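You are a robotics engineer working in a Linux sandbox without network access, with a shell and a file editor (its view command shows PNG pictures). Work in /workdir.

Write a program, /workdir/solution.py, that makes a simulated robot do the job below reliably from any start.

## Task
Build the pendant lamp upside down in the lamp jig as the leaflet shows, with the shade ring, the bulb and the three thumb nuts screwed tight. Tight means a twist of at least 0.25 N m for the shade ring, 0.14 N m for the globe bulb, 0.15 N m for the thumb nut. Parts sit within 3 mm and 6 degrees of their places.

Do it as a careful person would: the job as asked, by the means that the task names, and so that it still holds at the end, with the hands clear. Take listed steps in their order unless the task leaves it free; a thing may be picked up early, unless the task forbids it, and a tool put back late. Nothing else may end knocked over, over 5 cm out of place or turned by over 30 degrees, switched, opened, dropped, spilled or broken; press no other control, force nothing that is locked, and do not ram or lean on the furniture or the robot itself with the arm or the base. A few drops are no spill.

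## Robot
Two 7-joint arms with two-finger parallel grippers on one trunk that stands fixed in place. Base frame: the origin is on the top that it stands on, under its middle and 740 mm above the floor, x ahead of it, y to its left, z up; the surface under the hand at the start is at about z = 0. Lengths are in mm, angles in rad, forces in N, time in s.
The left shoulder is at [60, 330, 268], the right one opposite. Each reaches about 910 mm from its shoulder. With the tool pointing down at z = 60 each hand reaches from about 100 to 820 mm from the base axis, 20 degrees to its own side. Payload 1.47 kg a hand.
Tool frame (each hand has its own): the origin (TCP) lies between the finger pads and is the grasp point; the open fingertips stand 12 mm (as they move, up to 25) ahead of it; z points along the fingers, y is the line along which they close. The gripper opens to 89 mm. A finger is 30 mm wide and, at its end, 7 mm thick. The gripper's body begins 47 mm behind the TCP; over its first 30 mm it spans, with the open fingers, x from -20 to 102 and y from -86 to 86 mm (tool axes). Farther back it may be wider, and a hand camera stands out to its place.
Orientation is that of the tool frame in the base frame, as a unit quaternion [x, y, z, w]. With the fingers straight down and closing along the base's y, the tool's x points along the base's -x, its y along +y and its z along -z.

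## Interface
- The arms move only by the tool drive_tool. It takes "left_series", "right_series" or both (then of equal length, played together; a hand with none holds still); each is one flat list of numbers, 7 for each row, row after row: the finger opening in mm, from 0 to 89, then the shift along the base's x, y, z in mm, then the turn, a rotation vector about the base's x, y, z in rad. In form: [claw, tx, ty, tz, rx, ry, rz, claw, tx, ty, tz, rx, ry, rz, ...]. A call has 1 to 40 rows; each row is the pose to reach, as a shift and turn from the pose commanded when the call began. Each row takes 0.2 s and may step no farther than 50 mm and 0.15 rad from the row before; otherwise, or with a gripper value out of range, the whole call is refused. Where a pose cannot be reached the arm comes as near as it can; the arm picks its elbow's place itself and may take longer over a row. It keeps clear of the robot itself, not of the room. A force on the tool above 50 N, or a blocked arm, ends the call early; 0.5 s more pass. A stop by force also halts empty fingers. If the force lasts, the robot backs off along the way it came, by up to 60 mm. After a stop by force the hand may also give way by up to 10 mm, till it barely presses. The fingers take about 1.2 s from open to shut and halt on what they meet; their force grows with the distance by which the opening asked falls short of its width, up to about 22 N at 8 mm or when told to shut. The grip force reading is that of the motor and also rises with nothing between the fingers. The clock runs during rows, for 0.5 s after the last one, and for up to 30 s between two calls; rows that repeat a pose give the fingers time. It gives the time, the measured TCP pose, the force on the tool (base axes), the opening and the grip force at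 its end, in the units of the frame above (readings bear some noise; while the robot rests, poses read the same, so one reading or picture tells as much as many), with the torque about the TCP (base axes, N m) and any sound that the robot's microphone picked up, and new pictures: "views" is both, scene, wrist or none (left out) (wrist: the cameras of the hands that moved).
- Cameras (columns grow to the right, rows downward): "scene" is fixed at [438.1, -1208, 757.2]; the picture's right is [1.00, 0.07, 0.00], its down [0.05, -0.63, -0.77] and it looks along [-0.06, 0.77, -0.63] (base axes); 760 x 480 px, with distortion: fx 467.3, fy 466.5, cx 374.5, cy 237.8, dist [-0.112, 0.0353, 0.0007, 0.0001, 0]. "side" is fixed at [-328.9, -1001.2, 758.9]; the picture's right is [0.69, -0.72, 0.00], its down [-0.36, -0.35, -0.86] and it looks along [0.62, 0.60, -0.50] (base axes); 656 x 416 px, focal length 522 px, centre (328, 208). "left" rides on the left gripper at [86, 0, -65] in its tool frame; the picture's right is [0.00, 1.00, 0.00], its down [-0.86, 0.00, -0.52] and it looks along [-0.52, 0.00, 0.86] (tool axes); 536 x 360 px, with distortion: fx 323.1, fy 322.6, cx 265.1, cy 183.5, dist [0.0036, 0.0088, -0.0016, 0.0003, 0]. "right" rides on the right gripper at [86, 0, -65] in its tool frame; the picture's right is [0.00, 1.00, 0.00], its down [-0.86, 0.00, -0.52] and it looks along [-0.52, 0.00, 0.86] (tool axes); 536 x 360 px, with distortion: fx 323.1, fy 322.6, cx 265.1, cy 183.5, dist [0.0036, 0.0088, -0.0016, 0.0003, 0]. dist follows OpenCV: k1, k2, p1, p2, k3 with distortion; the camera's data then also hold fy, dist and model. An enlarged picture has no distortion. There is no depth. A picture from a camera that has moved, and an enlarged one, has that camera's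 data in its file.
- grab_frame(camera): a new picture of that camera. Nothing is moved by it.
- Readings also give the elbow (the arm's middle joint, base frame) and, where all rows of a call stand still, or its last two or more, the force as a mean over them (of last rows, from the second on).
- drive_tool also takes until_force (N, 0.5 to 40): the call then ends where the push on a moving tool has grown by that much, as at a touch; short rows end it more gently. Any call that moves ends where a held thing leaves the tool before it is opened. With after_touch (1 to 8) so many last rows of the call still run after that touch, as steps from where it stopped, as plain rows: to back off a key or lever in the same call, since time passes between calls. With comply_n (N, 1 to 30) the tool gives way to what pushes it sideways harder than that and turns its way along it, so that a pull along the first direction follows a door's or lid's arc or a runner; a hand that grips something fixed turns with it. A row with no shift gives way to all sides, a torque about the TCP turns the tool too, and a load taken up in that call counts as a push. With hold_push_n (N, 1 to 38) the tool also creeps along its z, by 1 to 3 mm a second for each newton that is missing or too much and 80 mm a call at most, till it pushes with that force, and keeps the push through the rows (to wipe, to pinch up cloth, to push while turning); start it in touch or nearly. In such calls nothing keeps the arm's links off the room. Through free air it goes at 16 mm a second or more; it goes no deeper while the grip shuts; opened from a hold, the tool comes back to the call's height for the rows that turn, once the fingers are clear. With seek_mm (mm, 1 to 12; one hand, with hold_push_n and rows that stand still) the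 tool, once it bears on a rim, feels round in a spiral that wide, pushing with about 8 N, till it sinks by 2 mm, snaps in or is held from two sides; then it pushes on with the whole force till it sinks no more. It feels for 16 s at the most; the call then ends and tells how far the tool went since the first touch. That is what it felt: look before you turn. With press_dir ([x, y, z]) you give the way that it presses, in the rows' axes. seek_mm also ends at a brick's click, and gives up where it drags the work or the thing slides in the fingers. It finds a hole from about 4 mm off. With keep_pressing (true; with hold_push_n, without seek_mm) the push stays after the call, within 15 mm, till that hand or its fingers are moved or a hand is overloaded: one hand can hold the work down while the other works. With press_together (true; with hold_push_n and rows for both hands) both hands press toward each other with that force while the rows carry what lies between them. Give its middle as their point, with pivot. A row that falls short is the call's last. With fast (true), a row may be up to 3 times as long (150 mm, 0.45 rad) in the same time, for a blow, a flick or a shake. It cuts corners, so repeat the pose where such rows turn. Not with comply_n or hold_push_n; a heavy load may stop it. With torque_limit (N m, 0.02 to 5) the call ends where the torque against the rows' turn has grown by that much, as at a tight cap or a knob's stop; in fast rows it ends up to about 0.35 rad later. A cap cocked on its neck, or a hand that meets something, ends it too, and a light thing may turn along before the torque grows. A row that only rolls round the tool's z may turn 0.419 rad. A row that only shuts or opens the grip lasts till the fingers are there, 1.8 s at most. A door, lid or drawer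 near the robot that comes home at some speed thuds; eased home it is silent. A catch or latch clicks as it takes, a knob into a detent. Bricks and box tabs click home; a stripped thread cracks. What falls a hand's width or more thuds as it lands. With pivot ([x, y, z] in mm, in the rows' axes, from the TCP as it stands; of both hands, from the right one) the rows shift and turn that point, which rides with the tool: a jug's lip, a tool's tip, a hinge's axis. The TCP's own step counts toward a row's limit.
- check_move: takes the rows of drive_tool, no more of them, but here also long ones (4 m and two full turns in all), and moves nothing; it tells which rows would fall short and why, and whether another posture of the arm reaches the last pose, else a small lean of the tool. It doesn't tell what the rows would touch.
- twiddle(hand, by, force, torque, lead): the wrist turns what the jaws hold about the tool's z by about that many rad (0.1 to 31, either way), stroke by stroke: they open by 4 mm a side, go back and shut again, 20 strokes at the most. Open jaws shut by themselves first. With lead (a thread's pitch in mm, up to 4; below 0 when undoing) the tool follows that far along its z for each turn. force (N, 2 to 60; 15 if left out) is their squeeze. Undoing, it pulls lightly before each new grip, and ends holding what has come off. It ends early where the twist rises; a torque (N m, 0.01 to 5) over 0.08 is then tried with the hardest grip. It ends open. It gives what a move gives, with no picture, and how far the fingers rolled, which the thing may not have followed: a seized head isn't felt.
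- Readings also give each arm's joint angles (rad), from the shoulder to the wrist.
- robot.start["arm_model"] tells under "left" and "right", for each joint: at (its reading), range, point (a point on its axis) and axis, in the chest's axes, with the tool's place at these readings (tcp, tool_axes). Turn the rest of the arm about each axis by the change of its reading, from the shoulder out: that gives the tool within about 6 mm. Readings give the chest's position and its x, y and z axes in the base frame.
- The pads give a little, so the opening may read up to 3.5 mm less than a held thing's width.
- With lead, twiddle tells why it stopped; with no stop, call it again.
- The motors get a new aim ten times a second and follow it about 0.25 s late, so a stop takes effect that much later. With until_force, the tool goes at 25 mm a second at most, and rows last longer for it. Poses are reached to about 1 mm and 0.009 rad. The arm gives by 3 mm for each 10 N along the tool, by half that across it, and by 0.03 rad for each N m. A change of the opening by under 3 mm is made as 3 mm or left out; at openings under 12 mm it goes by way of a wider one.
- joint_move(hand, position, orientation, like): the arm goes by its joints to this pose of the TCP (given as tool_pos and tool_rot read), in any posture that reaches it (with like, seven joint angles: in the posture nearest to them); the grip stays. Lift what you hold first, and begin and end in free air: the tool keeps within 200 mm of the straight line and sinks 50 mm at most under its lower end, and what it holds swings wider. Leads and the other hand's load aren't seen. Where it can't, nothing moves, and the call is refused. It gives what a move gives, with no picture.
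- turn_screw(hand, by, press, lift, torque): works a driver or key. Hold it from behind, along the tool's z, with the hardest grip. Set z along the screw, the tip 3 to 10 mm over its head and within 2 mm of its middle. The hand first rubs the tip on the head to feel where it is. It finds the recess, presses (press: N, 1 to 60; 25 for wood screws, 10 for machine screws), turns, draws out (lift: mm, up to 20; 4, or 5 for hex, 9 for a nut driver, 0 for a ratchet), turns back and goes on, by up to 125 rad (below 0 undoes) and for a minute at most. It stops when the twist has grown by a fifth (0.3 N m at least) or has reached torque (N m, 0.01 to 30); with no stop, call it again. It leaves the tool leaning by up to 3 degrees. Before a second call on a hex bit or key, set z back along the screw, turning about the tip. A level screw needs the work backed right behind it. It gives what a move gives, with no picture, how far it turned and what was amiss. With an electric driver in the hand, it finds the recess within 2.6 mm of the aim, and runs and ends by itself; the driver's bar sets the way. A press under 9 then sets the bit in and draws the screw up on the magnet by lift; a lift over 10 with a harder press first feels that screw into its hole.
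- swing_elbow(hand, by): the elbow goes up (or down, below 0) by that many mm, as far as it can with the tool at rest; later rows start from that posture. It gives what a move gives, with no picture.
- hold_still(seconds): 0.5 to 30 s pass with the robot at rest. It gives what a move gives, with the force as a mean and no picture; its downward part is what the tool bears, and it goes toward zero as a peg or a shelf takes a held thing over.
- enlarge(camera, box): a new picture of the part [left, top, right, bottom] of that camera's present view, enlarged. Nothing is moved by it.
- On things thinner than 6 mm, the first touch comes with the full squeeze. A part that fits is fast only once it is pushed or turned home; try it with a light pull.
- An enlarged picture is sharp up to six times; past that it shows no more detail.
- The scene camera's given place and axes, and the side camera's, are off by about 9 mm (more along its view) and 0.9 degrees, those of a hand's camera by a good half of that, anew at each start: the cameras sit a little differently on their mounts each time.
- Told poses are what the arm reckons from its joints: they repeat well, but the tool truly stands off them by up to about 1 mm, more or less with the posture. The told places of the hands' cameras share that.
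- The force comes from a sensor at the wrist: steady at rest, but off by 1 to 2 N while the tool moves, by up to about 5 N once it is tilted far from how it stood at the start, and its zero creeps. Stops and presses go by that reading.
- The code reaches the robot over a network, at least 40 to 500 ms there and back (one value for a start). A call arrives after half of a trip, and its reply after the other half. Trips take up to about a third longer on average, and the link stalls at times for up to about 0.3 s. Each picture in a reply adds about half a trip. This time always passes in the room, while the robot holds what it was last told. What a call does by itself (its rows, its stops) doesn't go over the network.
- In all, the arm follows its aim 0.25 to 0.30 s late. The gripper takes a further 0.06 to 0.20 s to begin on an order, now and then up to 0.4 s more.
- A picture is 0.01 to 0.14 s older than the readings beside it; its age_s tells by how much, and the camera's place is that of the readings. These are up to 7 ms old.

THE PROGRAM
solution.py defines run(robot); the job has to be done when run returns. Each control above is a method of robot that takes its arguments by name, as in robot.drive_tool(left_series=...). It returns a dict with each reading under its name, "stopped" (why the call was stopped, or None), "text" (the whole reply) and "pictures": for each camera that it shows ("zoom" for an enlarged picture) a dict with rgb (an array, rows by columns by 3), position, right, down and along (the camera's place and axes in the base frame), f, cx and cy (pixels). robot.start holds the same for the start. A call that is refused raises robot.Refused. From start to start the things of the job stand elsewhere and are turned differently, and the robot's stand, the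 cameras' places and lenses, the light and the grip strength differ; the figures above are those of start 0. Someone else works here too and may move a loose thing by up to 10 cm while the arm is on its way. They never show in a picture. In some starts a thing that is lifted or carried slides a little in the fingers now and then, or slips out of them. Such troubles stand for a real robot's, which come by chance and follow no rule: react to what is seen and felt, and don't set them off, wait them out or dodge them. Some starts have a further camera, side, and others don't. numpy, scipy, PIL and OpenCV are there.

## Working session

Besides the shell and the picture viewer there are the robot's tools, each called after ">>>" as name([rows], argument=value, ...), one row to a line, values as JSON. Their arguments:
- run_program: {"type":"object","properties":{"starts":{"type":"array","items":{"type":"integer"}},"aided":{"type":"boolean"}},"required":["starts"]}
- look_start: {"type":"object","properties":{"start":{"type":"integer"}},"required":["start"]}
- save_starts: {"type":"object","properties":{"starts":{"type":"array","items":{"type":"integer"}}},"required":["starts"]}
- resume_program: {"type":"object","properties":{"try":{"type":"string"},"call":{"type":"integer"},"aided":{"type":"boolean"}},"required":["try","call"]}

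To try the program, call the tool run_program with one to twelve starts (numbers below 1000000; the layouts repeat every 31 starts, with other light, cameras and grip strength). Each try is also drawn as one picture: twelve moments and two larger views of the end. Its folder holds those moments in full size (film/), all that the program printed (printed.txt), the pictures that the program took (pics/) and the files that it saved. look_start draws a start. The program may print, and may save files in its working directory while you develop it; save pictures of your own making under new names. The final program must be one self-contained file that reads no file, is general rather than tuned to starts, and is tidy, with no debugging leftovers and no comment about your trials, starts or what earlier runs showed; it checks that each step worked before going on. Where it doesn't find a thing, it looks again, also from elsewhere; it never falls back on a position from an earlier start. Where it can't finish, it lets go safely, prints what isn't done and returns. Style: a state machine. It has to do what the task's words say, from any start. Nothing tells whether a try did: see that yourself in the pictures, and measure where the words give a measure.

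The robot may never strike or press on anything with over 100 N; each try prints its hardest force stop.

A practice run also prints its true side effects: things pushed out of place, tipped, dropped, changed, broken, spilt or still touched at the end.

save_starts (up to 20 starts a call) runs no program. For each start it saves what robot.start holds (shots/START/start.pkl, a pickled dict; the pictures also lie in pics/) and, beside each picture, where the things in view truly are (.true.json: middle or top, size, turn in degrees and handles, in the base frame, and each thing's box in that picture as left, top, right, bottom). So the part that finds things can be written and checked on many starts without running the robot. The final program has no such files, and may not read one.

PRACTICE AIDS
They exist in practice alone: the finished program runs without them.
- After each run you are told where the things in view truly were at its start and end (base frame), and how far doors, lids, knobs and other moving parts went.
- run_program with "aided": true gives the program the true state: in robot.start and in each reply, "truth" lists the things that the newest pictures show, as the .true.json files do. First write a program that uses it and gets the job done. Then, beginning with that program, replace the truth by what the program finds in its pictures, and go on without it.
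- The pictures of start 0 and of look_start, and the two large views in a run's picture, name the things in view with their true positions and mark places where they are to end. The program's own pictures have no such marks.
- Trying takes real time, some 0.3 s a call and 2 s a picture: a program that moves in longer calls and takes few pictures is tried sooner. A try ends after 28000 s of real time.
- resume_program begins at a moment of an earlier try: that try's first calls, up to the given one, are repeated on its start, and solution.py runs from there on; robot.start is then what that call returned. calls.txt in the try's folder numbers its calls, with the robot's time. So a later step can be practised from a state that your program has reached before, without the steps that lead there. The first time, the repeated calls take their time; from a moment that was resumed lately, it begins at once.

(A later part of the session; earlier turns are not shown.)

```bash
cd /workdir && cat dev/src/50_arm.py
```

```text
# ---------------------------------------------------------------------------
# One arm: readings, straight moves, planned travel
# ---------------------------------------------------------------------------

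YAWS = around(24)
TOUCH, HOVER = 4.0, 80.0


class Trouble(Exception):
    """A step did not work as planned."""


class Approach(NamedTuple):
    """A goal for the tool, the pose from which it is driven to, and the posture there."""
    cost: float
    goal: Pose
    hover: Pose
    joints: np.ndarray


class Link:
    """The robot, with its newest readings."""

    def __init__(self, robot):
        self.robot, self.reading = robot, dict(robot.start)

    def call(self, control, **arguments):
        try:
            reply = getattr(self.robot, control)(**arguments)
        except self.robot.Refused as refusal:
            return {'stopped': f'refused: {refusal}'}
        if 'left_tool_pos' in reply:
            self.reading = reply
        return reply


class Arm:
    def __init__(self, link, side, bench):
        self.link, self.side, self.bench, self.eye = link, side, bench, Eye()
        chest = Pose(link.reading['chest position'], np.array(link.reading['chest axes']).T)
        self.chain = Chain(link.reading['arm_model'][side], chest)
        bench.shoulders.append(self.chain.shoulder)
        self.opening, self.steady = min(89.0, self.gap), self.pose
        self.other = self.load = self.grasp = None
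        self.parked, self.barred, self.known_postures = False, [], {}

    def read(self, name):
        return np.array(self.link.reading[f'{self.side}_{name}'], float)

    @property
    def pose(self):
        return Pose(self.read('tool_pos'), Rotation.from_quat(self.read('tool_rot')).as_matrix())

    @property
    def joints(self):
        return self.read('joint angles')

    @property
    def gap(self):
        return float(self.read('finger_gap'))

    def look(self):
        reply = self.link.call('grab_frame', camera=self.side)
        self.expect(reply.get('stopped'))
        return Picture(reply['pictures'][self.side], self.pose.p, self.gap, self.eye)

    # -- straight moves

    def expect(self, stopped):
        """Raises unless the call ran to its end."""
        if stopped:
            raise Trouble(stopped)

    def act(self, control, **arguments):
        """Makes a call that moves this arm; gives why it was stopped, if it was."""
        self.parked = False
        stopped = self.link.call(control, **arguments)['stopped']
        self.steady = self.pose
        if self.load is not None:
            self.load.pose = self.pose * self.grasp
        return stopped

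    def shift(self, by, spin=(0, 0, 0), step=40.0, rest=0, **options):
        """Moves in a straight line at the present opening. The tool ends a little off what it is told, each time
        otherwise; the steady pose, from which further moves are reckoned, evens that out."""
        by, spin, start = np.array(by, float), np.array(spin, float), self.steady
        count = int(np.clip(np.ceil(max(np.linalg.norm(by) / step, np.linalg.norm(spin) / 0.14)), 1, 40 - rest))
        shares = np.minimum(np.arange(1, count + rest + 1) / count, 1)
        series = [float(value) for share in shares for value in (self.opening, *(by * share), *(spin * share))]
        stopped = self.act('drive_tool', **{self.side + '_series': series}, **options)
        share = np.clip((self.pose.p - start.p) @ by / (by @ by + 1e-9), 0, 1) if stopped else 1
        told = start.turned(turn(spin * share)).shifted(by * share)
        miss, twist = self.pose.p - told.p, turn_vector(self.pose.R @ told.R.T)
        if np.linalg.norm(miss) < 1.5 and np.linalg.norm(twist) < 0.015:
            self.steady = told.turned(turn(0.3 * twist)).shifted(0.3 * miss)
        return stopped

    def drive(self, goal, **options):
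        return self.shift(goal.p - self.steady.p, turn_vector(goal.R @ self.steady.R.T), **options)

    def feel(self, goal, direction, step):
        """Creeps along the line to the goal till something bears on the tool; gives how far short it ended."""
        unloaded, short = self.read('force'), (goal.p - self.pose.p) @ direction
        for _ in range(20):
            remainder, before = max(short - 12 * step, 0), short
            stopped = self.drive(goal.shifted(-direction * remainder), step=step, until_force=TOUCH)
            if stopped and 'as much as was asked' not in stopped:
                raise Trouble(stopped)
            short = (goal.p - self.pose.p) @ direction
            if before - short < 0.8 or not (stopped or remainder) or (unloaded - self.read('force')) @ direction > 2.2:
                break
        return short

    def set_opening(self, opening):
        opening = float(np.clip(opening, 0, 89))
        if abs(opening - self.gap) > 2 or abs(opening - self.opening) > 2:
            self.opening = opening
            self.shift((0, 0, 0), rest=1)

    def take(self, thing):
        self.load, self.grasp = thing, self.pose.inverse() * thing.pose

    def holds(self):
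        return self.load is not None and self.gap > self.opening + 3.5

    def let_go(self, opening):
        """Opens the fingers and draws them back from what they held."""
        self.load = None
        self.set_opening(opening)
        if self.pose.p[2] < 290:
            self.expect(self.shift(-HOVER * self.pose.axis, step=20))

    # -- clearance

    def balls(self):
        """The balls of the hand, and the corners of its load."""
        if self.load is None:
            return hand_balls(self.gap)
        hull = self.grasp(self.load.shape.hull)
        return np.vstack([hand_balls(self.gap), np.column_stack([hull, np.zeros(len(hull))])])

    def bulk(self, q, balls):
        """Centres and radii of the balls of the links and, after them, of the hand, in these postures."""
        place, frame, _, _ = self.chain.forward(q)
        links, radii = self.chain.link_balls(q)
        return np.hstack([links, balls[:, :3] @ frame.transpose(0, 2, 1) + place[:, None]]), np.append(radii, balls[:, 3])

    def arm_room(self, q, balls, ignore=(), mind_other=False):
        """Least clearance, in each posture, of the links from things and of the whole arm from walls and robot."""
        centres, radii = self.bulk(q, balls[(balls[:, 3] > 8) | (balls[:, 3] == 0)])
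        free = np.min([self.bench.wall_distance(centres), mast_distance(centres),
                       column_distance(centres, self.other.chain.shoulder)], 0)
        links, wrist = centres[:, :LINK_BALLS], LINK_BALLS - 3
        free[:, wrist:] = np.minimum(free[:, wrist:], column_distance(centres[:, wrist:], self.chain.shoulder))
        free[:, :LINK_BALLS] = np.min([free[:, :LINK_BALLS], self.bench.distance(links, ignore), links[..., 2]], 0)
        if mind_other:
            far, far_radii = self.other.bulk(self.other.joints, self.other.balls())
            free = np.minimum(free, (np.linalg.norm(centres[:, :, None] - far[0], axis=-1) - far_radii).min(2))
        return (free - radii).min(1)

    def hand_room(self, goal, hover, openings, ignore):
        """Least clearance of the hand at the goal, on its way back or up from there, and above the hover."""
        balls = np.vstack([hand_balls(opening) for opening in openings])
        centres, radii = goal(balls[:, :3]), balls[:, 3]
        if (centres[:, 2] - radii - 8 * (radii > 8)).min() < -1.0:
            return -np.inf
        ways = np.array([-goal.axis * d for d in (0, 12, 28, 48, 70)] + [Z * 20, Z * 45]
                        + [hover.p - goal.p + Z * d for d in (0, 25, 50, 75, 100)])
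        return (self.bench.distance(centres + ways[:, None], ignore, 64.0) - radii - 4 * (radii > 8)).min()

    # -- postures

    def postures(self, goal, ignore=()):
        """(cost, joints) of the postures that reach the goal, best first."""
        key = (*np.round(goal.p / 4), *np.round(goal.axis * 40))
        if key not in self.known_postures:
            self.known_postures[key] = self.chain.postures(goal.p, goal.R)
        if not len(self.known_postures[key]):
            return []
        q = self.chain.rolled(self.known_postures[key], goal.R)
        free, slack = self.arm_room(q, hand_balls(60), ignore), self.chain.slack(q)
        cost = (0.5 * q[:, 2] ** 2 + 0.05 * np.abs(q - self.joints).sum(1) + np.maximum(0, 40 - free) / 20
                + 6 * np.maximum(0, 0.45 - slack[:, 6]) + 6 * np.maximum(0, 0.25 - slack[:, :6].min(1))
                + 4 * np.maximum(0, np.abs(q[:, 3] - 2.0) - 0.7) + 5 * np.clip(0.35 - q[:, 5], 0, 0.5)
                + np.maximum(0, np.abs(q[:, 4]) - 1.0) + max(0, 300 - flat_distance(goal.p, self.other.chain.shoulder)) / 35)
        usable = (free > 0) & (slack.min(1) > 0.08) & (q[:, 3] > 0.5)
        return [(cost[k], q[k]) for k in np.argsort(cost) if usable[k]]

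    def follow(self, q, goal):
        """The joints that a straight move from q to the goal would end in, or None."""
        place, frame, _, _ = self.chain.forward(q)
        spin = turn_vector(goal.R @ frame[0].T)
        count = int(max(1, np.linalg.norm(goal.p - place[0]) / 50, np.linalg.norm(spin) / 0.2))
        q = np.atleast_2d(q)
        for share in np.arange(1, count + 1) / count:
            q, arrived = self.chain.solve(q, place[0] + (goal.p - place[0]) * share, turn(spin * share) @ frame[0],
                                          list(range(7)), rounds=8)
            if not arrived[0] or self.chain.slack(q).min() < -0.02 or q[0, 3] < 0.42:
                return None
        return q[0]

    def is_barred(self, goal):
        return any(np.linalg.norm(goal.p - bar.p) < 5 and np.allclose(goal.R, bar.R, atol=0.4) and goal.axis @ bar.axis > 0.99
                   for bar in self.barred)

    def approaches(self, goals, back=0.0, up=0.0, openings=(), ignore=(), enough=24):
        """Yields the ways to these (cost, goal), best first, each from a hover that far back or up."""
        rated = []
        for cost, goal in goals:
            hover = goal.shifted(up * Z - back * goal.axis)
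            room = self.hand_room(goal, hover, openings, ignore) if openings else 99
            if room > 0.5 and not self.is_barred(goal):
                rated.append((cost + max(0, 14 - room) / 4, goal, hover))
        rated.sort(key=lambda way: way[0])
        for first in range(0, len(rated), enough):
            ways = [(cost + more, goal, hover, q) for cost, goal, hover in rated[first:first + enough]
                    for more, q in self.postures(goal, ignore)[:2]]
            for cost, goal, hover, q in sorted(ways, key=lambda way: way[0]):
                q = self.follow(q, hover)
                if q is not None and self.arm_room(q, hand_balls(60), ignore)[0] > 0:
                    yield Approach(cost, goal, hover, q)

    # -- travel

    def clearances(self, q):
        """In each posture: the room of hand and load among the things, and that of the arm in the room."""
        balls = self.balls()
        centres, radii = self.bulk(q, balls)
        centres, radii = centres[:, LINK_BALLS:], radii[LINK_BALLS:]
        room = (np.minimum(self.bench.distance(centres, [self.load]), centres[..., 2]) - radii).min(1)
        return room, self.arm_room(q, balls, [self.load], mind_other=True)

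    def pieces(self, start, end):
        """Postures that cut a move by the joints into pieces so short that the robot makes no detour in them."""
        strides = [1.5] * 6 + [7.0] if self.load is None else [0.8] * 6 + [1.2]
        return np.linspace(start, end, 1 + int(np.ceil((np.abs(end - start) / strides).max() + 1e-6)))

    def can_swing(self, start, end):
        """Whether a move by the joints keeps near straight lines, clear of all, and the shade about level."""
        stops = self.pieces(start, end)
        q = np.linspace(stops[:-1], stops[1:], int(3 + np.abs(stops[1] - start).max() / 0.04))
        place, frame, _, _ = self.chain.forward(q.reshape(-1, 7))
        place = place.reshape(len(q), -1, 3)
        chords = np.linspace(place[0], place[-1], len(q))
        if np.linalg.norm(place - chords, axis=-1).max() > 190 or (place - place[[0, -1]].min(0))[..., 2].min() < -45:
            return False
        if self.load is not None and self.load.kind == 'shade' and (frame @ self.grasp.axis)[:, 2].min() < np.cos(0.4):
            return False
        room, free = self.clearances(q.reshape(-1, 7))
        return room.min() > 20 and free.min() > min(10, free[0] - 3, max(free[-1] - 3, 0))

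    def trace(self, poses, q):
        """Each of these poses with its joints, for as far as the way through them is free."""
        joints = [q]
        for pose in poses[1:]:
            q = self.follow(q, pose)
            if q is None or q[1] < -1.2:
                break
            joints.append(q)
        room, free = self.clearances(np.array(joints))
        blocked = (room < min(3, room[0] - 1.5)) | (free < min(0, free[0] - 3))
        return list(zip(poses, joints))[:blocked.argmax() if blocked.any() else None]

    def ascent(self, pose, q, aside=0 * Z):
        """The poses and joints on the way straight up, after a step aside, for as far as it is free."""
        corner = pose.shifted(aside)
        step = [pose.shifted(d * unit(aside)) for d in np.arange(0, np.linalg.norm(aside), 15)]
        return self.trace(step + [corner.shifted(Z * d) for d in np.arange(0, max(420 - corner.p[2], 1), 15)], q)[len(step):]

    def can_glide(self, q, *corners):
        """Whether straight moves through these poses are free."""
        poses = [corners[0]]
        for a, b in zip(corners, corners[1:]):
            spin = turn_vector(b.R @ a.R.T)
            shares = np.linspace(0, 1, int(2 + np.linalg.norm(b.p - a.p) / 15 + np.linalg.norm(spin) / 0.06))[1:]
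            poses += [a.turned(turn(spin * share)).shifted((b.p - a.p) * share) for share in shares]
        stages = self.trace(poses, q)
        return len(stages) == len(poses) and self.clearances(np.array([q for _, q in stages]))[0].min() > 15

    def waypoints(self, *poses):
        """Postures high up, in front of the shoulder and toward these poses, by way of which a swing may go."""
        shoulder, found = self.chain.shoulder * (X + Y), []
        for pose, place in product(poses, [shoulder + 400 * X, *(pose.p * (X + Y) for pose in poses)]):
            reach = np.clip(flat_distance(place, shoulder), 330, 520)
            q = self.chain.postures(shoulder + reach * unit(place - shoulder) + 350 * Z, pose.R)
            found += list(self.chain.rolled(q, pose.R)) if len(q) else []
        return sorted((q for q in found if self.chain.slack(q).min() > 0.08), key=lambda q: abs(q[2]) + abs(q[4]) / 2)[:24]

    def route(self, goal, q, swinging):
        """The lowest way to the goal: (straight legs, postures to swing to, the pose that those end in)."""
        def stage(stages, height):
            return next((stage for stage in stages if stage[0].p[2] >= height), stages[-1])

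        def ways_up(asides):
            return [stages for stages in (self.ascent(self.pose, self.joints, aside) for aside in asides) if stages]

        descent, ascents = self.ascent(goal, q), ways_up(np.outer((0, 45, 90), -self.pose.axis))
        if all(stages[-1][0].p[2] < 240 for stages in ascents):
            ascents += sorted(ways_up(60 * heading(around(8))), key=lambda stages: -len(stages))[:3]
        for stages in ascents * swinging:
            for height in np.arange(min(stages[0][0].p[2], goal.p[2]), 420, 15):
                (up, start), (over, end) = stage(stages, height), stage(descent, height)
                if self.can_swing(start, end):
                    return [stages[0][0], up], [end], over
        for stages, height in product(ascents, (260, 340)):
            (up, start), (over, _) = stage(stages, height), stage(descent, height)
            if self.can_glide(start, up, over, goal):
                return [stages[0][0], up, over], [], over
        waypoints = self.waypoints(self.pose, goal)
        for stages, height in product(ascents * swinging, (260, 340, 420)):
            (up, start), (over, end) = stage(stages, height), stage(descent, height)
            firsts = [way for way in waypoints if self.can_swing(start, way)][:6]
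            lasts = [way for way in waypoints if firsts and self.can_swing(way, end)][:6]
            for first, last in sorted(product(firsts, lasts), key=lambda pair: pair[0] is not pair[1]):
                if first is last or self.can_swing(first, last):
                    return [stages[0][0], up], [first, end] if first is last else [first, last, end], over
        return None

    def swing_to(self, q, pose=None):
        """Goes by the joints to this posture, and there to just this pose; gives why it was stopped, if it was."""
        stops = self.pieces(self.joints, q)[1:]
        poses = [Pose(place, frame) for place, frame in zip(*self.chain.forward(stops)[:2])]
        for stop, goal in zip(stops, [*poses[:-1], pose or poses[-1]]):
            stopped = self.act('joint_move', hand=self.side, position=goal.p.tolist(), like=stop.tolist(),
                               orientation=Rotation.from_matrix(goal.R).as_quat().tolist())
            if stopped:
                return stopped
        return None

    def travel(self, approach, swinging=True):
        """Brings the tool to the approach's hover, in straight lines if a swing is refused; False if there is no way."""
        route = self.route(approach.hover, approach.joints, swinging)
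        if route is None:
            return False
        legs, stops, over = route
        for leg in legs:
            if np.linalg.norm(leg.p - self.pose.p) > 3 or np.linalg.norm(turn_vector(leg.R @ self.pose.R.T)) > 0.05:
                self.expect(self.drive(leg))
            if np.linalg.norm(leg.p - self.pose.p) > 10:
                return False
        for stop in stops:
            stopped = self.swing_to(stop, over if stop is stops[-1] else None)
            if stopped and stopped.startswith('refused'):
                return self.travel(approach, swinging=False)
            self.expect(stopped)
        if over.p[2] > approach.hover.p[2] + 2:
            self.expect(self.drive(approach.hover))
        return np.linalg.norm(self.pose.p - approach.hover.p) < 6

    def go(self, approaches):
        """Travels to the first of the approaches that can be got to."""
        for approach in islice(approaches, 8):
            if self.travel(approach):
                return approach
        raise Trouble(f'the {self.side} hand finds no way')

    def go_above(self, place):
        return self.go(self.approaches([(0, tool_down(place, yaw)) for yaw in YAWS]))

    def look_around(self, place):
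        """Four pictures from above the place, a quarter turn apart."""
        self.set_opening(89)
        self.go_above(place)
        q, pose, pictures = self.joints, self.pose, []
        sense = self.chain.forward(q)[3][0, 6, 2]
        for roll in np.array([-2.36, -0.79, 0.79, 2.36]) * (1 if q[6] < 0 else -1):
            self.expect(self.swing_to(np.append(q[:6], roll), pose.turned(turn(Z * (roll - q[6]) * sense))))
            pictures.append(self.look())
        return pictures

    def park(self):
        """Out of the other arm's way, as far to its own side as the room allows."""
        if not self.parked:
            shoulder = self.chain.shoulder
            places = [shoulder * (X + Y) + 400 * heading(b * np.sign(shoulder[1])) + 370 * Z for b in (1.0, 0.55, 0.05)]
            self.go(self.approaches([(3 * k, tool_down(place, yaw)) for k, place in enumerate(places) for yaw in YAWS]))
            self.parked = True
```

```bash
cd /workdir && cat dev/src/60_plans.py dev/src/70_scout.py
```

```text
# ---------------------------------------------------------------------------
# The parts: how each is held and where it goes
# ---------------------------------------------------------------------------

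class Thread(NamedTuple):
    lead: float
    torque: float
    squeeze: float


class Part(NamedTuple):
    """Heights are those of the underside, in the frame of the thing that the part goes onto."""
    onto: str
    width: float            # across the grip
    pads: tuple             # heights on its own axis at which the pads may lie
    past: float             # how far the fingertips reach past there
    slants: tuple           # degrees between the tool and its axis, for putting it on
    entry: float            # where it first meets the lamp
    stop: float             # how far down it goes without turning
    seat: float             # where it ends
    thread: Thread = None
    ways: int = 0           # in how many directions it fits, if not in all
    mouth: float = 19.0     # how far from its axis it meets the lamp
    play: tuple = ((1, 0.5, 2), (0.01, 0.03, 0))        # how it may sit off in the grip: shifts and turns


PARTS = {
    'socket': Part('jig', 38, (72, 84, 58), 12, (42, 34, 52), JIG_TOP, 15, 15, ways=2, mouth=16,
                   play=((1.5, 0.5, 2), (0.01, 0.04, 0.06))),
    'sleeve': Part('socket', 54, (22,), 10, (0,), SOCKET_TOP, 36, 36),
    'collar': Part('socket', 58, (7,), 5, (0,), SOCKET_TOP, 68, 68),
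    'shade': Part('socket', 17, (), 0, (), SOCKET_TOP, 80, 80, play=((2, 2, 2), (0.04, 0.04, 0.03))),
    'washer': Part('socket', 56, (2,), 2, (0,), SOCKET_TOP, 83, 83),
    'ring': Part('socket', 56, (8,), 5, (0,), SOCKET_TOP, 95, 87, Thread(3.0, 0.38, 20)),
    'bulb': Part('socket', 46, (GLOBE,), 11, (21, 27), SOCKET_TOP, 94, 80, Thread(3.0, 0.21, 15), mouth=0,
                 play=((1.5, 0.5, 1.5), (0.04, 0.06, 0))),
    'guard': Part('shade', 24, (62,), 6, (0,), STUD_TOP, SHADE_RIM, SHADE_RIM, ways=3, mouth=STUD_CIRCLE,
                  play=((1.5, 1.5, 1), (0.03, 0.03, 0.03))),
    'nut': Part('guard', 22, (9,), 5, (0,), STUD_TOP - SHADE_RIM, 10.5, 3, Thread(1.25, 0.22, 15), mouth=3),
}
ORDER = [*PARTS, 'nut', 'nut']
LIFT = 55.0
LEANS = ((0, 0, 0), (1.5, 0, -7), (2, 15, 8), (2.5, 15, -4), (3.5, 30, 8))      # cost, slant, mm aside
ROLLS = ((0, 0), (0.3, 0), (-0.3, 0), (0.55, 6), (-0.55, 6))                    # rad about a lying part, mm less deep


class Grasp(NamedTuple):
    cost: float
    tool: Pose
    opening: float


def axial_grasp(part, azimuth, slant=0.0, camera_side=1, height=None, aside=0.0):
    """The tool in a part's frame: closing across its axis, the hand leaning out toward the azimuth.
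    The axis passes that far aside of the pads' middle; on a low part, their corners stay off the table."""
    out = heading(azimuth)
    z, lower = -out * np.sin(slant) - Z * np.cos(slant), out * np.cos(slant) - Z * np.sin(slant)
    past = (part.past - (15.5 - aside) * np.sin(slant)) / np.cos(slant) if part.pads[0] < 30 else part.past
    place = (height or part.pads[0]) * Z + (past - tip_reach(part.width)) * z - aside * lower
    return Pose(place, np.column_stack([camera_side * lower, np.cross(z, camera_side * lower), z]))


def rim_grasp(azimuth, camera_side):
    """The shade's rim between the fingers, with one fingertip bearing under the bowl."""
    out, slant = heading(azimuth), np.radians(42.5)
    z, x = -out * np.sin(slant) - Z * np.cos(slant), camera_side * np.cross(Z, out)
    return Pose((STUD_CIRCLE - 1) * out + (SHADE_RIM - 1.5) * Z + 13 * z, np.column_stack([x, np.cross(z, x), z]))


def grasps(thing, mounting):
    """The ways to take a thing as it lies: those from which it can be put on, or all that will carry it."""
    part, pose = PARTS[thing.kind], thing.pose
    if thing.kind == 'shade':
        return [Grasp(2 * abs(off), pose * rim_grasp(a + np.pi / 3 + off, side), 44)
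                for a in around(3) for off in (0, 0.25, -0.25, 0.5, -0.5) for side in (1, -1)]
    slants, tools = list(np.radians(part.slants)), []
    if pose.tilt > 0.4:
        upward = np.arctan2(pose.R[2, 1], pose.R[2, 0])
        slants = slants if mounting else [pose.tilt, pose.tilt - 0.35, pose.tilt + 0.35, *slants]
        for (k, slant), (j, height), (roll, less), side in product(enumerate(slants), enumerate(part.pads), ROLLS, (1, -1)):
            if not mounting or side > 0 and not less:
                tool = axial_grasp(part, upward + roll, slant, side, height)
                tools.append((0.6 * (k + j) + 4 * abs(roll), tool.shifted(-less * tool.axis)))
    elif slants[0]:
        tools = [(0.6 * k, axial_grasp(part, azimuth, slant)) for (k, slant), azimuth in product(enumerate(slants), YAWS)]
    else:
        square = thing.kind in ('washer', 'guard') or mounting and part.thread
        for (cost, degrees, aside), azimuth, side in product(LEANS[:1] if square else LEANS, YAWS, (1, -1)):
            if cost or side > 0:
                tools.append((cost, axial_grasp(part, azimuth, np.radians(degrees), side, aside=aside)))
    return [Grasp(cost + more, pose * tool, part.width + extra) for cost, tool in tools for extra, more in ((18, 0), (8, 2))]


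class Errand(NamedTuple):
    """One arm takes one thing to the lamp or, if a spot is given, there."""
    arm: Arm
    thing: Thing
    opening: float
    approach: Approach
    spot: Pose = None


class Planner:
    """Chooses what to fetch next, with which arm and how."""

    def __init__(self, bench, arms):
        self.bench, self.arms = bench, arms
        self.mounted, self.moves = [], Counter()

    @property
    def loose(self):
        """The parts that are still to go on, in the leaflet's order."""
        return [thing for kind in PARTS for thing in self.bench.all(kind) if thing not in self.mounted]

    def stud(self, nut):
        """The stud of a nut that is on, or else the next free one."""
        nuts = [thing for thing in self.mounted if thing.kind == 'nut'] + [nut]
        return STUDS[nuts.index(nut)]

    def place(self, thing, height, yaw=0.0):
        """The thing's pose on the lamp with its underside at this height."""
        aside = self.stud(thing) if thing.kind == 'nut' else 0
        return self.bench.one(PARTS[thing.kind].onto).pose * upright(aside + height * Z, yaw)

    def standing(self, thing):
        """The thing's pose, reckoned from the foot of the axis that it belongs on."""
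        return self.place(thing, 0).inverse() * thing.pose

    def square_up(self):
        """Takes the parts on the lamp to sit just where the jig puts them, each turned as it is."""
        for thing in self.mounted:
            thing.pose = self.place(thing, PARTS[thing.kind].seat, self.standing(thing).yaw)

    def lamp_with(self, count):
        """The poses that the next so many parts will have on the lamp."""
        poses = {}
        for thing in self.loose[:count]:
            with imagining(poses):
                poses[thing] = self.place(thing, PARTS[thing.kind].seat)
        return poses

    def passable(self, thing):
        """What the hand need not keep off as it puts the thing on: by a stud, the fingers pass between the guard's wires."""
        return [thing, *self.bench.all('guard')] if thing.kind == 'nut' else [thing]

    def puttings(self, arm, thing, grasp, poses, up, ignore):
        """Approaches that bring the thing, held by this grasp, to one of the poses."""
        width = PARTS[thing.kind].width
        goals = [(0, (pose * grasp.inverse()).shifted(3 * Z)) for pose in poses]
        return arm.approaches(goals, up=up - 3, openings=(width, width + 12), ignore=ignore)

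    def mountings(self, arm, thing, grasp):
        part = PARTS[thing.kind]
        poses = [self.place(thing, part.stop, yaw) for yaw in around(part.ways or len(YAWS))]
        return self.puttings(arm, thing, grasp, poses, part.entry - part.stop + LIFT, self.passable(thing))

    def takings(self, arm, thing, choices):
        """Yields (approach, opening) for those of the grasps that the arm can make, best first."""
        width = PARTS[thing.kind].width
        for opening in sorted({grasp.opening for grasp in choices}, reverse=True):
            goals = [(grasp.cost, grasp.tool) for grasp in choices if grasp.opening == opening]
            for approach in arm.approaches(goals, back=HOVER, openings=(width, opening), ignore=[thing]):
                yield approach, opening

    def effort(self, thing):
        """How awkward it is to pick the thing up at all."""
        takings = [next(self.takings(arm, thing, grasps(thing, False)), None) for arm in self.arms]
        return min([taking[0].cost for taking in takings if taking], default=np.inf)

    def to_mount(self, thing, arms=None):
        """The best errand that takes the thing straight to the lamp, or None."""
        errands = []
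        for arm in arms or self.arms:
            for approach, opening in islice(self.takings(arm, thing, grasps(thing, True)), 30 if thing.kind == 'socket' else 8):
                mounting = next(self.mountings(arm, thing, approach.goal.inverse() * thing.pose), None)
                if mounting:
                    errands.append((approach.cost + mounting.cost + 0.5 * arm.parked, Errand(arm, thing, opening, approach)))
                    if mounting.cost < 1.5:
                        break
        return min(errands, key=lambda pair: pair[0])[1] if errands else None

    def free_spots(self, thing):
        """Bare places on the top that the finished lamp leaves open, the nearest roomy ones first."""
        across = [other.middle[1] for other in self.bench.things]
        spots = np.array([(x, y, 8) for x in np.arange(180, 560, 20) for y in np.arange(min(across), max(across), 20)])
        room = np.min([self.bench.distance(spots + z * Z, [thing]) for z in (0, 70)], 0) - thing.shape.extent
        from_lamp = np.linalg.norm((spots - self.bench.one('jig').pose.p)[:, :2], axis=1)
        way = np.linalg.norm(spots - thing.middle, axis=1)
        good = (room > 25) & (from_lamp > 215) & self.bench.open_top(spots)
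        good &= np.min([column_distance(spots, shoulder) for shoulder in self.bench.shoulders], 0) > 140
        chosen = []
        for k in np.argsort(way + 6 * np.maximum(0, 55 - room)):
            if good[k] and all(flat_distance(spots[k], other) > 55 for other in chosen):
                chosen.append(spots[k] * (X + Y))
        return chosen[:24]

    def restings(self, thing, grasp, spot):
        """Poses in which the thing may be laid on the spot; long things lie, pointing away from the robot first."""
        if thing.kind not in LYING:
            return [upright(spot, thing.pose.yaw)]
        hand = -grasp.inverse().axis
        lying = resting(thing.kind, LYING[thing.kind]) * upright((0, 0, 0), np.pi - np.arctan2(hand[1], hand[0]))
        return [upright(spot, np.pi + yaw) * lying for yaw in (0, 0.8, -0.8, 1.6, -1.6)]

    def to_set_aside(self, thing, arms=None):
        """An errand that takes the thing to where it can be mounted from when its turn comes, or None."""
        if self.moves[thing] >= 4:
            return None
        takings = [(arm, *taking) for arm in arms or self.arms for taking in islice(self.takings(arm, thing, grasps(thing, False)), 1)]
        takings.sort(key=lambda taking: taking[1].cost + 0.5 * taking[0].parked)
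        lamp = self.lamp_with(min(self.loose.index(thing), len(self.loose) - len(self.bench.all('nut'))))
        for spot, (arm, approach, opening) in product(self.free_spots(thing), takings):
            grasp = approach.goal.inverse() * thing.pose
            for pose in self.restings(thing, grasp, spot):
                if next(self.layings(arm, thing, grasp, pose), None):
                    with imagining({**lamp, thing: pose}):
                        errand = self.to_mount(thing)
                    if errand and errand.approach.cost < 3:
                        return Errand(arm, thing, opening, approach, pose)
        return None

    def layings(self, arm, thing, grasp, pose):
        poses = [pose] if pose.tilt > 0.4 else [pose * upright((0, 0, 0), yaw) for yaw in YAWS]
        return self.puttings(arm, thing, grasp, poses, LIFT, [thing])

    def to_free(self, thing):
        """An errand that sets the thing aside or, failing that, a neighbour that hems it in."""
        neighbours = [other for other in self.loose if flat_distance(other.middle, thing.middle) < 130]
        neighbours.sort(key=lambda other: flat_distance(other.middle, thing.middle))
        return next(filter(None, (self.to_set_aside(other) for other in neighbours)), None)

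    def next_errand(self):
        """First clears away what the next part would cover, then fetches that part."""
        thing, *later = self.loose
        for other in later if thing.kind in ('socket', 'sleeve', 'collar', 'shade', 'guard') else ():
            if flat_distance(other.middle, self.bench.one('jig').middle) < 300:
                with imagining(self.lamp_with(1)):
                    afterwards = self.effort(other)
                covered = afterwards > 4 and afterwards >= self.effort(other) + 1
                errand = covered and (self.to_free if afterwards == np.inf else self.to_set_aside)(other)
                if errand:
                    return errand
        return self.to_mount(thing) or self.to_free(thing)


# ---------------------------------------------------------------------------
# Keeping track of things
# ---------------------------------------------------------------------------

class Scout:
    """Keeps the bench up to date from pictures."""

    def __init__(self, bench, planner):
        self.bench, self.planner = bench, planner

    @property
    def missing(self):
        present = Counter(thing.kind for thing in self.bench.things)
        return list((Counter([*LOOKS, 'nut', 'nut']) - present).elements())

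    def discover(self, pictures, low=(60, -800), high=(740, 850)):
        """Adds to the bench those of the missing things that show between these corners."""
        view = PlanView(pictures, low, high)
        for kind in self.missing:
            allowed, jig = self.bench.open_top(view.points), self.bench.one('jig')
            if jig:
                allowed &= (np.abs(view.points[..., 1] - jig.pose.p[1]) < 620) & (view.points[..., 0] < jig.pose.p[0] + 280)
            thing, _ = find(kind, view, allowed, self.bench.things)
            if thing:
                self.bench.add(thing)

    def sight(self, thing, pictures, reach):
        """Finds a loose thing again within that far of where it was; it keeps its turn about its axis if it can."""
        others, old = self.bench.besides(thing), thing.pose
        found = Thing(thing.kind, old.shifted(-Z * wrap(old(thing.shape.hull)[:, 2].min(), REST_TOP)))
        quality = fit_resting(found, pictures, others, 2.5)
        if quality < SURE_FIT:
            half = reach + thing.shape.extent + 20
            view = PlanView(pictures, thing.middle - half, thing.middle + half)
            near = np.linalg.norm((view.points - thing.middle)[..., :2], axis=-1) < reach
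            rival, rival_quality = find(thing.kind, view, near & self.bench.open_top(view.points), others)
            if rival_quality > quality:
                found, quality = rival, rival_quality
        if quality > FAIR_FIT:
            kept = swing(old.axis, found.pose.axis) @ old.R
            period = np.pi if thing.kind == 'socket' else LOOKS[thing.kind].period
            spin = wrap(Pose(R=kept.T @ found.pose.R).yaw, period) if period else 0
            thing.pose = Pose(found.pose.p, kept @ turn(Z * spin))
        return quality > FAIR_FIT

    def review(self, pictures, place):
        """Finds anew the loose things round the place, and forgets those that ought to show but do not."""
        for thing in self.planner.loose:
            in_view = max(p.sees(thing.pose(thing.shape.hull) + Z, self.bench.besides(thing)).mean() for p in pictures)
            if flat_distance(thing.middle, place) < 260 and in_view > 0.7 and not self.sight(thing, pictures, 40):
                self.bench.things.remove(thing)

    def refine(self, thing, pictures, frame, shifts, turns, least):
        """Fits the thing's pose, trying a wider doubt as well; False if it shows less well than that."""
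        others = self.bench.besides(thing)
        pose, quality, _ = fit(thing, pictures, Freedom(frame, shifts, turns), others)
        wide = Thing(thing.kind, fit(thing, pictures, Freedom(frame, 4 * np.array(shifts), 4 * np.array(turns)), others)[0])
        far_pose, far_quality, _ = fit(wide, pictures, Freedom(frame, shifts, turns), others)
        if far_quality > quality + 0.05:
            pose, quality = far_pose, far_quality
        if quality > least:
            thing.pose = pose
        return quality > least

    def sight_load(self, arm, picture):
        """Measures how the load sits in the grip."""
        thing, tool = arm.load, picture.tool
        thing.pose = tool * arm.grasp
        axis = thing.pose.axis
        across = unit(np.cross(tool.R[:, 1], axis))
        frame = Pose(tool(Z * (tip_reach(arm.gap) - 8)), np.column_stack([across, np.cross(axis, across), axis]))
        if not self.refine(thing, [picture], frame, *PARTS[thing.kind].play, FAINT_FIT):
            raise Trouble(f'the {thing.kind} does not show in the grip')
        arm.grasp = tool.inverse() * thing.pose

    def sight_tab(self, arm, picture):
        """Finds which way the tab of the socket in the grip stands."""
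        for _ in range(2):
            turn_tab(arm.load, [picture], [])
            arm.grasp = picture.tool.inverse() * arm.load.pose
            self.sight_load(arm, picture)

    def follow_lamp(self, seen, pictures, freedom, others):
        """Fits a piece of the lamp, which is loose in its slot; all the lamp moves with it, if by little."""
        pose, quality, count = fit(seen, pictures, freedom, others)
        motion = pose * seen.pose.inverse()
        little = np.linalg.norm(motion(freedom.pivot) - freedom.pivot) < (10 if seen.shape.large else 4.5)
        if quality > GOOD_FIT and count > 40 and little:
            for thing in self.planner.mounted or [seen]:
                thing.pose = motion * thing.pose

    def sight_seat(self, thing, pictures):
        """Measures just where that stands which the thing goes onto."""
        self.planner.square_up()
        part = PARTS[thing.kind]
        base = self.bench.one(part.onto)
        turns = (0.012, 0.012, 0.025) if base.shape.large else (0, 0, 0.02 * (base.kind == 'jig'))
        self.follow_lamp(base, pictures, Freedom(base.pose * upright(part.entry * Z), (1.5, 1.5, 0.5), turns), self.bench.things)
        if thing.kind == 'nut':
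            stud = Thing('stud', self.planner.place(thing, 0))
            self.follow_lamp(stud, pictures, Freedom(stud.pose, (0.8, 0.8, 0.4)), [thing])

    def sight_placed(self, thing, pictures):
        """Measures a thing that has been let go on the lamp; False if it does not show there."""
        if thing.kind in ('shade', 'ring', 'bulb'):
            turn_studs(self.bench.one('shade'), pictures[-1])
        height = self.planner.standing(thing).p[2]
        self.sight_seat(thing, pictures)
        thing.pose = self.planner.place(thing, height, self.planner.standing(thing).yaw)
        lean = 0.06 if thing.kind == 'bulb' else 0.015
        shows = self.refine(thing, pictures, thing.pose, (1, 1, 2.5), (lean, lean, 0.02 * thing.shape.large), GOOD_FIT)
        pose = self.planner.standing(thing)
        return shows and np.linalg.norm(pose.p[:2]) < 4.5 and pose.tilt < 8 * lean
```

```bash
cd /workdir && cat dev/src/90_job.py; cat dev/mk.sh dev/var.py
```

```text
# ---------------------------------------------------------------------------
# The job
# ---------------------------------------------------------------------------

class State(Enum):
    SURVEY = auto()         # look over the whole bench
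    SEARCH = auto()         # look from further places for what is missing
    PLAN = auto()           # choose the next errand
    APPROACH = auto()       # hover by the thing and see where it is now
    GRIP = auto()
    SET_ASIDE = auto()
    ALIGN = auto()          # hover over the lamp and measure load and seat
    INSERT = auto()
    CHECK = auto()          # see how the part sits on the lamp
    SCREW = auto()
    RECOVER = auto()
    FINISH = auto()
    DONE = auto()


SURVEY_HEIGHT = 330.0
MOST_TROUBLES, MOST_ERRANDS, MOST_TWIDDLES = 30, 90, 14


class Job:
    def __init__(self, robot):
        link, self.bench = Link(robot), Bench()
        self.left, self.right = self.arms = [Arm(link, side, self.bench) for side in ('left', 'right')]
        self.left.other, self.right.other = self.right, self.left
        self.bench.left_bound = max(self.bench.left_bound, self.left.pose.p[1] + 140)
        self.planner = Planner(self.bench, self.arms)
        self.scout = Scout(self.bench, self.planner)
        self.errand = self.goal = self.first_grasp = self.placed = self.failed = None
        self.stations, self.origins, self.troubles, self.errands, self.bias = [], {}, Counter(), 0, 0 * Z
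        self.twiddles = self.tight = self.sunk = 0

    def run(self):
        state = State.SURVEY
        while state is not State.DONE:
            try:
                state = getattr(self, state.name.lower())()
            except Trouble as trouble:
                print(f'{state.name}: {trouble}')
                self.troubles[self.errand and self.errand.thing] += 1
                if state is not State.RECOVER:
                    self.failed = state
                state = State.RECOVER if sum(self.troubles.values()) < MOST_TROUBLES else State.FINISH

    # -- finding things

    def survey(self):
        pictures = []
        for arm, y in ((self.right, -560), (self.left, 330), (self.right, -250)):
            pictures += arm.look_around((360, y, SURVEY_HEIGHT))
        self.right.park()
        pictures += self.left.look_around((360, 60, SURVEY_HEIGHT))
        for arm in self.arms:
            arm.eye.calibrate([picture for picture in pictures if picture.eye is arm.eye])
        self.scout.discover(pictures)
        return self.begin_search() if self.scout.missing else State.PLAN

    def begin_search(self, first=None):
        """Lays out the places to look from, the nearest to the first one first."""
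        jig = self.bench.one('jig')
        middle = jig.pose.p[1] if jig else 0
        self.stations = [np.array([x, middle + y, 0]) for x in (280, 470) for y in (0, 220, -220, 440, -440)]
        if first is not None:
            first = np.array([np.clip(first[0], 260, 500), first[1], 0])
            self.stations = [first, *sorted(self.stations, key=lambda place: flat_distance(place, first))]
        return State.SEARCH

    def lose(self, thing):
        print(f'Looking for the {thing.kind}.')
        self.bench.things.remove(thing)
        self.placed = None
        return self.begin_search(thing.middle)

    def arm_over(self, place):
        """The arm that best gets above the place, if any does."""
        costs = {arm: min([cost for yaw in YAWS[::4] for cost, _ in arm.postures(tool_down(place, yaw))], default=np.inf)
                 + arm.parked for arm in self.arms}
        arm = min(costs, key=costs.get)
        return arm if costs[arm] < np.inf else None

    def search(self):
        if not self.stations:
            return State.PLAN
        place = self.stations.pop(0) + SURVEY_HEIGHT * Z
        arm = self.arm_over(place)
        if arm:
            arm.other.park()
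            pictures = arm.look_around(place)
            self.scout.review(pictures, place)
            self.scout.discover(pictures, np.maximum(place - 380, (60, -2000, 0)), place + 380)
        return State.SEARCH if not arm or {'jig', *PARTS} & set(self.scout.missing) else State.PLAN

    # -- fetching

    def plan(self):
        done = len(self.planner.mounted)
        self.errands += 1
        if done == len(ORDER) or self.errands > MOST_ERRANDS:
            return State.FINISH
        if 'jig' in self.scout.missing or [thing.kind for thing in self.planner.loose[:1]] != [ORDER[done]]:
            return State.FINISH
        self.errand = self.planner.next_errand()
        return State.APPROACH if self.errand else State.FINISH

    def approach(self):
        arm, thing, opening, approach, spot = self.errand
        arm.other.park()
        arm.set_opening(opening)
        if not arm.travel(approach):
            arm.barred.append(approach.goal)
            return State.PLAN
        expected, pictures = thing.pose, [arm.look()]
        if thing is not self.placed and not self.scout.sight(thing, pictures, 150):
            return self.lose(thing)
        seen = thing.pose
        if thing.kind == 'socket':
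            seen = Pose(seen.p, swing(expected.axis, seen.axis) @ expected.R)
        self.goal = seen * expected.inverse() * approach.goal
        moved = np.linalg.norm(self.goal.p - approach.goal.p) > 12 or angle_between(self.goal.axis, approach.goal.axis) > 0.15
        if moved or arm.hand_room(self.goal, approach.hover, (PARTS[thing.kind].width, opening), [thing]) < -0.5:
            return State.PLAN
        if not spot and not next(self.planner.mountings(arm, thing, self.goal.inverse() * thing.pose), None):
            return State.PLAN
        return State.GRIP

    def grip(self):
        arm, thing, opening, approach, spot = self.errand
        width, goal = PARTS[thing.kind].width, self.goal
        arm.expect(arm.drive(goal.shifted(-(HOVER - 10) * goal.axis)))
        if arm.feel(goal, goal.axis, 4.0) > 3.5:
            arm.barred.append(approach.goal)
            raise Trouble(f'the fingers do not get to the {thing.kind}')
        arm.set_opening(width - 9 if width > 20 else 0)
        if abs(arm.gap + 1 - width) > 3.5:
            raise Trouble(f'the fingers have missed the {thing.kind}')
        if thing.kind != 'shade':
            off_middle = arm.pose.inverse()(thing.pose(PARTS[thing.kind].pads[0] * Z))[1]
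            thing.pose = thing.pose.shifted(-off_middle * arm.pose.R[:, 1])
        if thing is self.placed:
            self.placed = None
        else:
            self.origins[thing] = thing.pose
        arm.take(thing)
        self.first_grasp, self.bias = arm.grasp, 0 * Z
        arm.expect(arm.shift(40 * Z, step=12, rest=2))
        self.expect_load()
        return State.SET_ASIDE if spot else State.ALIGN

    def expect_load(self):
        if not self.errand.arm.holds():
            raise Trouble(f'the {self.errand.thing.kind} has left the grip')

    def set_aside(self):
        """Lays the load down just as it was taken up; if it has tipped in the grip, the table rights it."""
        arm, thing, _, _, spot = self.errand
        planner, grasp = self.planner, self.first_grasp
        poses = [spot] * bool(spot) + [pose for place in planner.free_spots(thing) for pose in planner.restings(thing, grasp, place)]
        poses += [self.origins[thing]] * (thing.kind not in LYING)
        goal = arm.go(way for pose in poses for way in islice(planner.layings(arm, thing, grasp, pose), 2)).goal
        self.expect_load()
        arm.expect(arm.drive(goal.shifted((LIFT - 6 if thing.kind in LYING else 30) * Z)))
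        if arm.feel(goal.shifted(-7 * Z), -Z, 1.5) > (LIFT if thing.kind in LYING else 11 + 3 * self.troubles[thing]):
            self.errand = self.errand._replace(spot=None)
            arm.barred.append(goal)
            raise Trouble(f'the {thing.kind} does not get down to the table')
        planner.moves[thing] += 1
        thing.pose = goal.shifted(-3 * Z) * grasp
        arm.let_go(PARTS[thing.kind].width + 12)
        return State.PLAN if self.scout.sight(thing, [arm.look()], 100) else self.lose(thing)

    # -- mounting

    def height(self, thing):
        """How high the thing's underside stands on the lamp, toward the side where it is highest."""
        pose = self.planner.standing(thing)
        return pose.p[2] + 0.75 * PARTS[thing.kind].mouth * pose.tilt

    def aim(self, height, aside=(0, 0, 0), twist=0.0):
        """The tool's pose that holds the load square over its seat, with the underside at this height."""
        arm, thing = self.errand[:2]
        ways, yaw = PARTS[thing.kind].ways, self.planner.standing(thing).yaw
        if ways:
            yaw += twist - wrap(yaw, 2 * np.pi / ways)
        return self.planner.place(thing, height, yaw).shifted(self.bias + aside) * arm.grasp.inverse()

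    def measure_load(self):
        """Takes a picture, which it gives, and sees in it how the load sits in the grip."""
        self.expect_load()
        picture = self.errand.arm.look()
        self.scout.sight_load(self.errand.arm, picture)
        return picture

    def expect_room(self):
        """Raises unless the hand can go all the way down with the load as it now sits in the grip."""
        arm, thing = self.errand[:2]
        goal = self.aim(PARTS[thing.kind].stop + 3)
        room = arm.hand_room(goal, goal, [PARTS[thing.kind].width], self.planner.passable(thing))
        if room < -2 or arm.follow(arm.joints, goal) is None or angle_between(self.first_grasp.axis, arm.grasp.axis) > 0.45:
            raise Trouble(f'the {thing.kind} has slid in the grip')

    def align(self):
        arm, thing = self.errand[:2]
        pictures = []
        if thing.kind == 'socket':
            self.scout.sight_tab(arm, self.measure_load())
        arm.go(self.planner.mountings(arm, thing, arm.grasp))
        for _ in range(2):
            if pictures:
                self.expect_room()
                arm.expect(arm.drive(self.aim(PARTS[thing.kind].entry + 22), step=20))
            pictures.append(self.measure_load())
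            if thing.kind != 'shade':
                self.scout.sight_seat(thing, pictures)
        return State.INSERT

    def nudges(self):
        """Shifts and twists to try, wider after each trouble; the camera is least sure along its line of sight."""
        arm, thing = self.errand[:2]
        part, size = PARTS[thing.kind], (2.2 if thing.kind == 'shade' else 1.2) * (1 + 0.7 * (self.troubles[thing] % 3))
        twists = [sign * size / part.mouth for sign in (0, 1, -1)] if part.ways else [0]
        return [(0 * Z, twist) for twist in twists] + [(size * heading(arm.pose.yaw + k * np.pi / 3), 0) for k in (0, 3, 1, 4, 2, 5)]

    def lower(self, height, enough, nudge):
        """Lowers the load toward this height; tells whether it has got far enough.
        A small part that catches on an edge tips in the grip, toward the side to which it is off."""
        arm, thing = self.errand[:2]
        arm.feel(self.aim(height, *nudge), -Z, 0.7 if thing.kind == 'shade' or self.height(thing) - height < 15 else 1.5)
        self.measure_load()
        lean = self.planner.standing(thing).tilt
        if lean > 0.04 and not thing.shape.large:
            self.bias = self.bias - 1.1 * unit(thing.pose.axis * (X + Y))
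        return self.height(thing) < enough and lean < 0.12

    def insert(self):
        arm, thing = self.errand[:2]
        part, nudges = PARTS[thing.kind], self.nudges()
        enough = (part.entry + part.stop) / 2 if part.thread else part.stop + 3.5
        for _ in range(len(nudges) + 1):
            nudge, bias = nudges[0], self.bias
            self.expect_room()
            arm.expect(arm.drive(self.aim(part.entry + 4, *nudge), step=20))
            if self.lower(part.entry - 4, part.entry - 1.8, nudge) and self.lower(part.stop - 3, enough, nudge):
                self.note_placed(thing)
                arm.let_go(44 if thing.kind == 'shade' else part.width + 10)
                return State.CHECK
            if self.bias is bias:
                nudges.append(nudges.pop(0))
            self.lift_off()
        self.bias = 0 * Z
        raise Trouble(f'the {thing.kind} does not go on')

    def note_placed(self, thing):
        self.placed = thing
        self.twiddles = self.tight = self.sunk = 0

    def lift_off(self):
        """Draws the load straight up till it is clear of the lamp."""
        arm, thing = self.errand[:2]
        arm.expect(arm.shift(max(PARTS[thing.kind].entry + 4 - self.planner.standing(thing).p[2], 1) * Z, step=6))

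    def square_on(self, thing, yaw):
        """The tool's pose for turning a part that stands on its thread."""
        part = PARTS[thing.kind]
        return self.planner.place(thing, np.clip(self.height(thing), part.seat, part.entry), yaw) * axial_grasp(part, 0)

    def look_down_on(self, top, afresh):
        """A picture from above this point; if asked for afresh, from another side than the last."""
        arm, place = self.errand.arm, top + Z * (HOVER + 10)
        if afresh or angle_between(arm.pose.axis, -Z) > 0.1 or flat_distance(arm.pose.p, top) > 12:
            last, arm = arm.pose.R[:, 0], self.arm_over(place) or arm
            self.errand = self.errand._replace(arm=arm)
            arm.other.park()
            goals = [tool_down(place, yaw) for yaw in YAWS]
            arm.go(arm.approaches([(3 * afresh * abs(goal.R[:, 0] @ last + 0.5), goal) for goal in goals]))
        return arm.look()

    def is_seated(self, thing):
        """Whether it is seen at its height, or has been felt to run down its whole thread."""
        part = PARTS[thing.kind]
        run_down = part.thread and self.sunk > 0.8 * (part.stop - part.seat)
        return self.height(thing) < part.seat + 3 + part.mouth / 40 + 4 * bool(run_down)

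    def check(self):
        thing, pictures = self.errand.thing, []
        top, loose = thing.pose(thing.shape.hull[:, 2].max() * Z), PARTS[thing.kind].thread and self.tight < 2
        for _ in range(3):
            pictures.append(self.look_down_on(top, bool(pictures)))
            shows = self.scout.sight_placed(thing, pictures)
            if shows and (loose or self.is_seated(thing)):
                break
        if not shows:
            return self.lose(thing)
        if PARTS[thing.kind].thread and (loose or not self.is_seated(thing)):
            return State.SCREW if self.twiddles < MOST_TWIDDLES else State.FINISH
        if not self.is_seated(thing):
            print(f'The {thing.kind} stands too high.')
            self.troubles[thing] += 1
            return State.PLAN
        self.planner.mounted.append(thing)
        self.planner.square_up()
        self.placed = None
        return State.PLAN

    def screw(self):
        arm, thing = self.errand[:2]
        part, self.twiddles = PARTS[thing.kind], self.twiddles + 1
        goal = self.square_on(thing, (arm.pose.inverse() * self.square_on(thing, 0)).yaw)
        lean = (thing.pose(part.pads[0] * Z) - goal.p) * (X + Y)
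        arm.set_opening(part.width + 12 + 2 * np.linalg.norm(lean))
        if np.linalg.norm(lean) > 3:
            goals = [self.square_on(thing, yaw) for yaw in YAWS]
            goal = arm.go(arm.approaches([(abs(lean @ goal.R[:, 0]), goal) for goal in goals], back=HOVER)).goal
        arm.expect(arm.drive(goal.shifted(-50 * goal.axis)))
        if arm.feel(goal, goal.axis, 4.0) > 2.5:
            raise Trouble(f'the fingers do not get round the {thing.kind}')
        arm.expect(arm.drive(goal))
        thread, top = part.thread, arm.pose.p[2]
        if self.tight >= 2:
            arm.act('twiddle', hand=arm.side, by=-4, force=thread.squeeze, lead=-thread.lead)
            self.tight = 0
        stopped = arm.act('twiddle', hand=arm.side, by=31, force=thread.squeeze, torque=thread.torque, lead=thread.lead)
        self.tight = self.tight + 1 if stopped and 'torque asked for' in stopped else 0
        self.sunk += top - arm.pose.p[2]
        thing.pose = self.planner.place(thing, max(self.height(thing) - top + arm.pose.p[2], part.seat))
        arm.let_go(part.width + 12)
        return State.CHECK

    # -- trouble and the end

    def recover(self):
        """Backs off, and takes up the work where that is safe."""
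        if self.failed in (State.SURVEY, State.SEARCH, State.PLAN):
            return self.failed
        arm, thing, opening, _, spot = self.errand
        if arm.holds():
            if self.failed is State.INSERT:
                self.lift_off()
            arm.shift(20 * Z, step=10)
            return State.ALIGN if self.failed is State.INSERT and self.troubles[thing] % 3 else State.SET_ASIDE
        dropped = arm.load is not None
        if dropped and not spot and np.linalg.norm(self.planner.standing(thing).p[:2]) < 12:
            self.note_placed(thing)
            thing.pose = self.planner.place(thing, PARTS[thing.kind].stop, self.planner.standing(thing).yaw)
        arm.let_go(max(opening, arm.gap))
        if self.placed:
            return State.CHECK
        return self.lose(thing) if dropped else self.begin_search(thing.middle)

    def finish(self):
        for arm in self.arms:
            with suppress(Trouble):
                if arm.holds():
                    self.set_aside()
            with suppress(Trouble):
                if arm.holds():
                    arm.feel(arm.pose.shifted(-arm.pose.p[2] * Z), -Z, 3.0)
                    arm.let_go(arm.gap + 14)
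        for arm in sorted(self.arms, key=lambda arm: arm.parked):
            with suppress(Trouble):
                arm.park()
        undone = ORDER[len(self.planner.mounted):]
        print(f'Not done: {", ".join(undone)}.' if undone else 'The lamp is built.')
        return State.DONE


def run(robot):
    Job(robot).run()
#!/bin/bash
# mk.sh [extra.py] : program + logging rig (+ extra) -> solution.py ; mk.sh final : program alone
cd /workdir/dev
if [ "$1" = final ]; then cat src/*.py > ../solution.py; else cat src/*.py rig.py $@ > ../solution.py; fi
python3 -m py_compile ../solution.py
MOST_TROUBLES = 8; MOST_ERRANDS = 40
```

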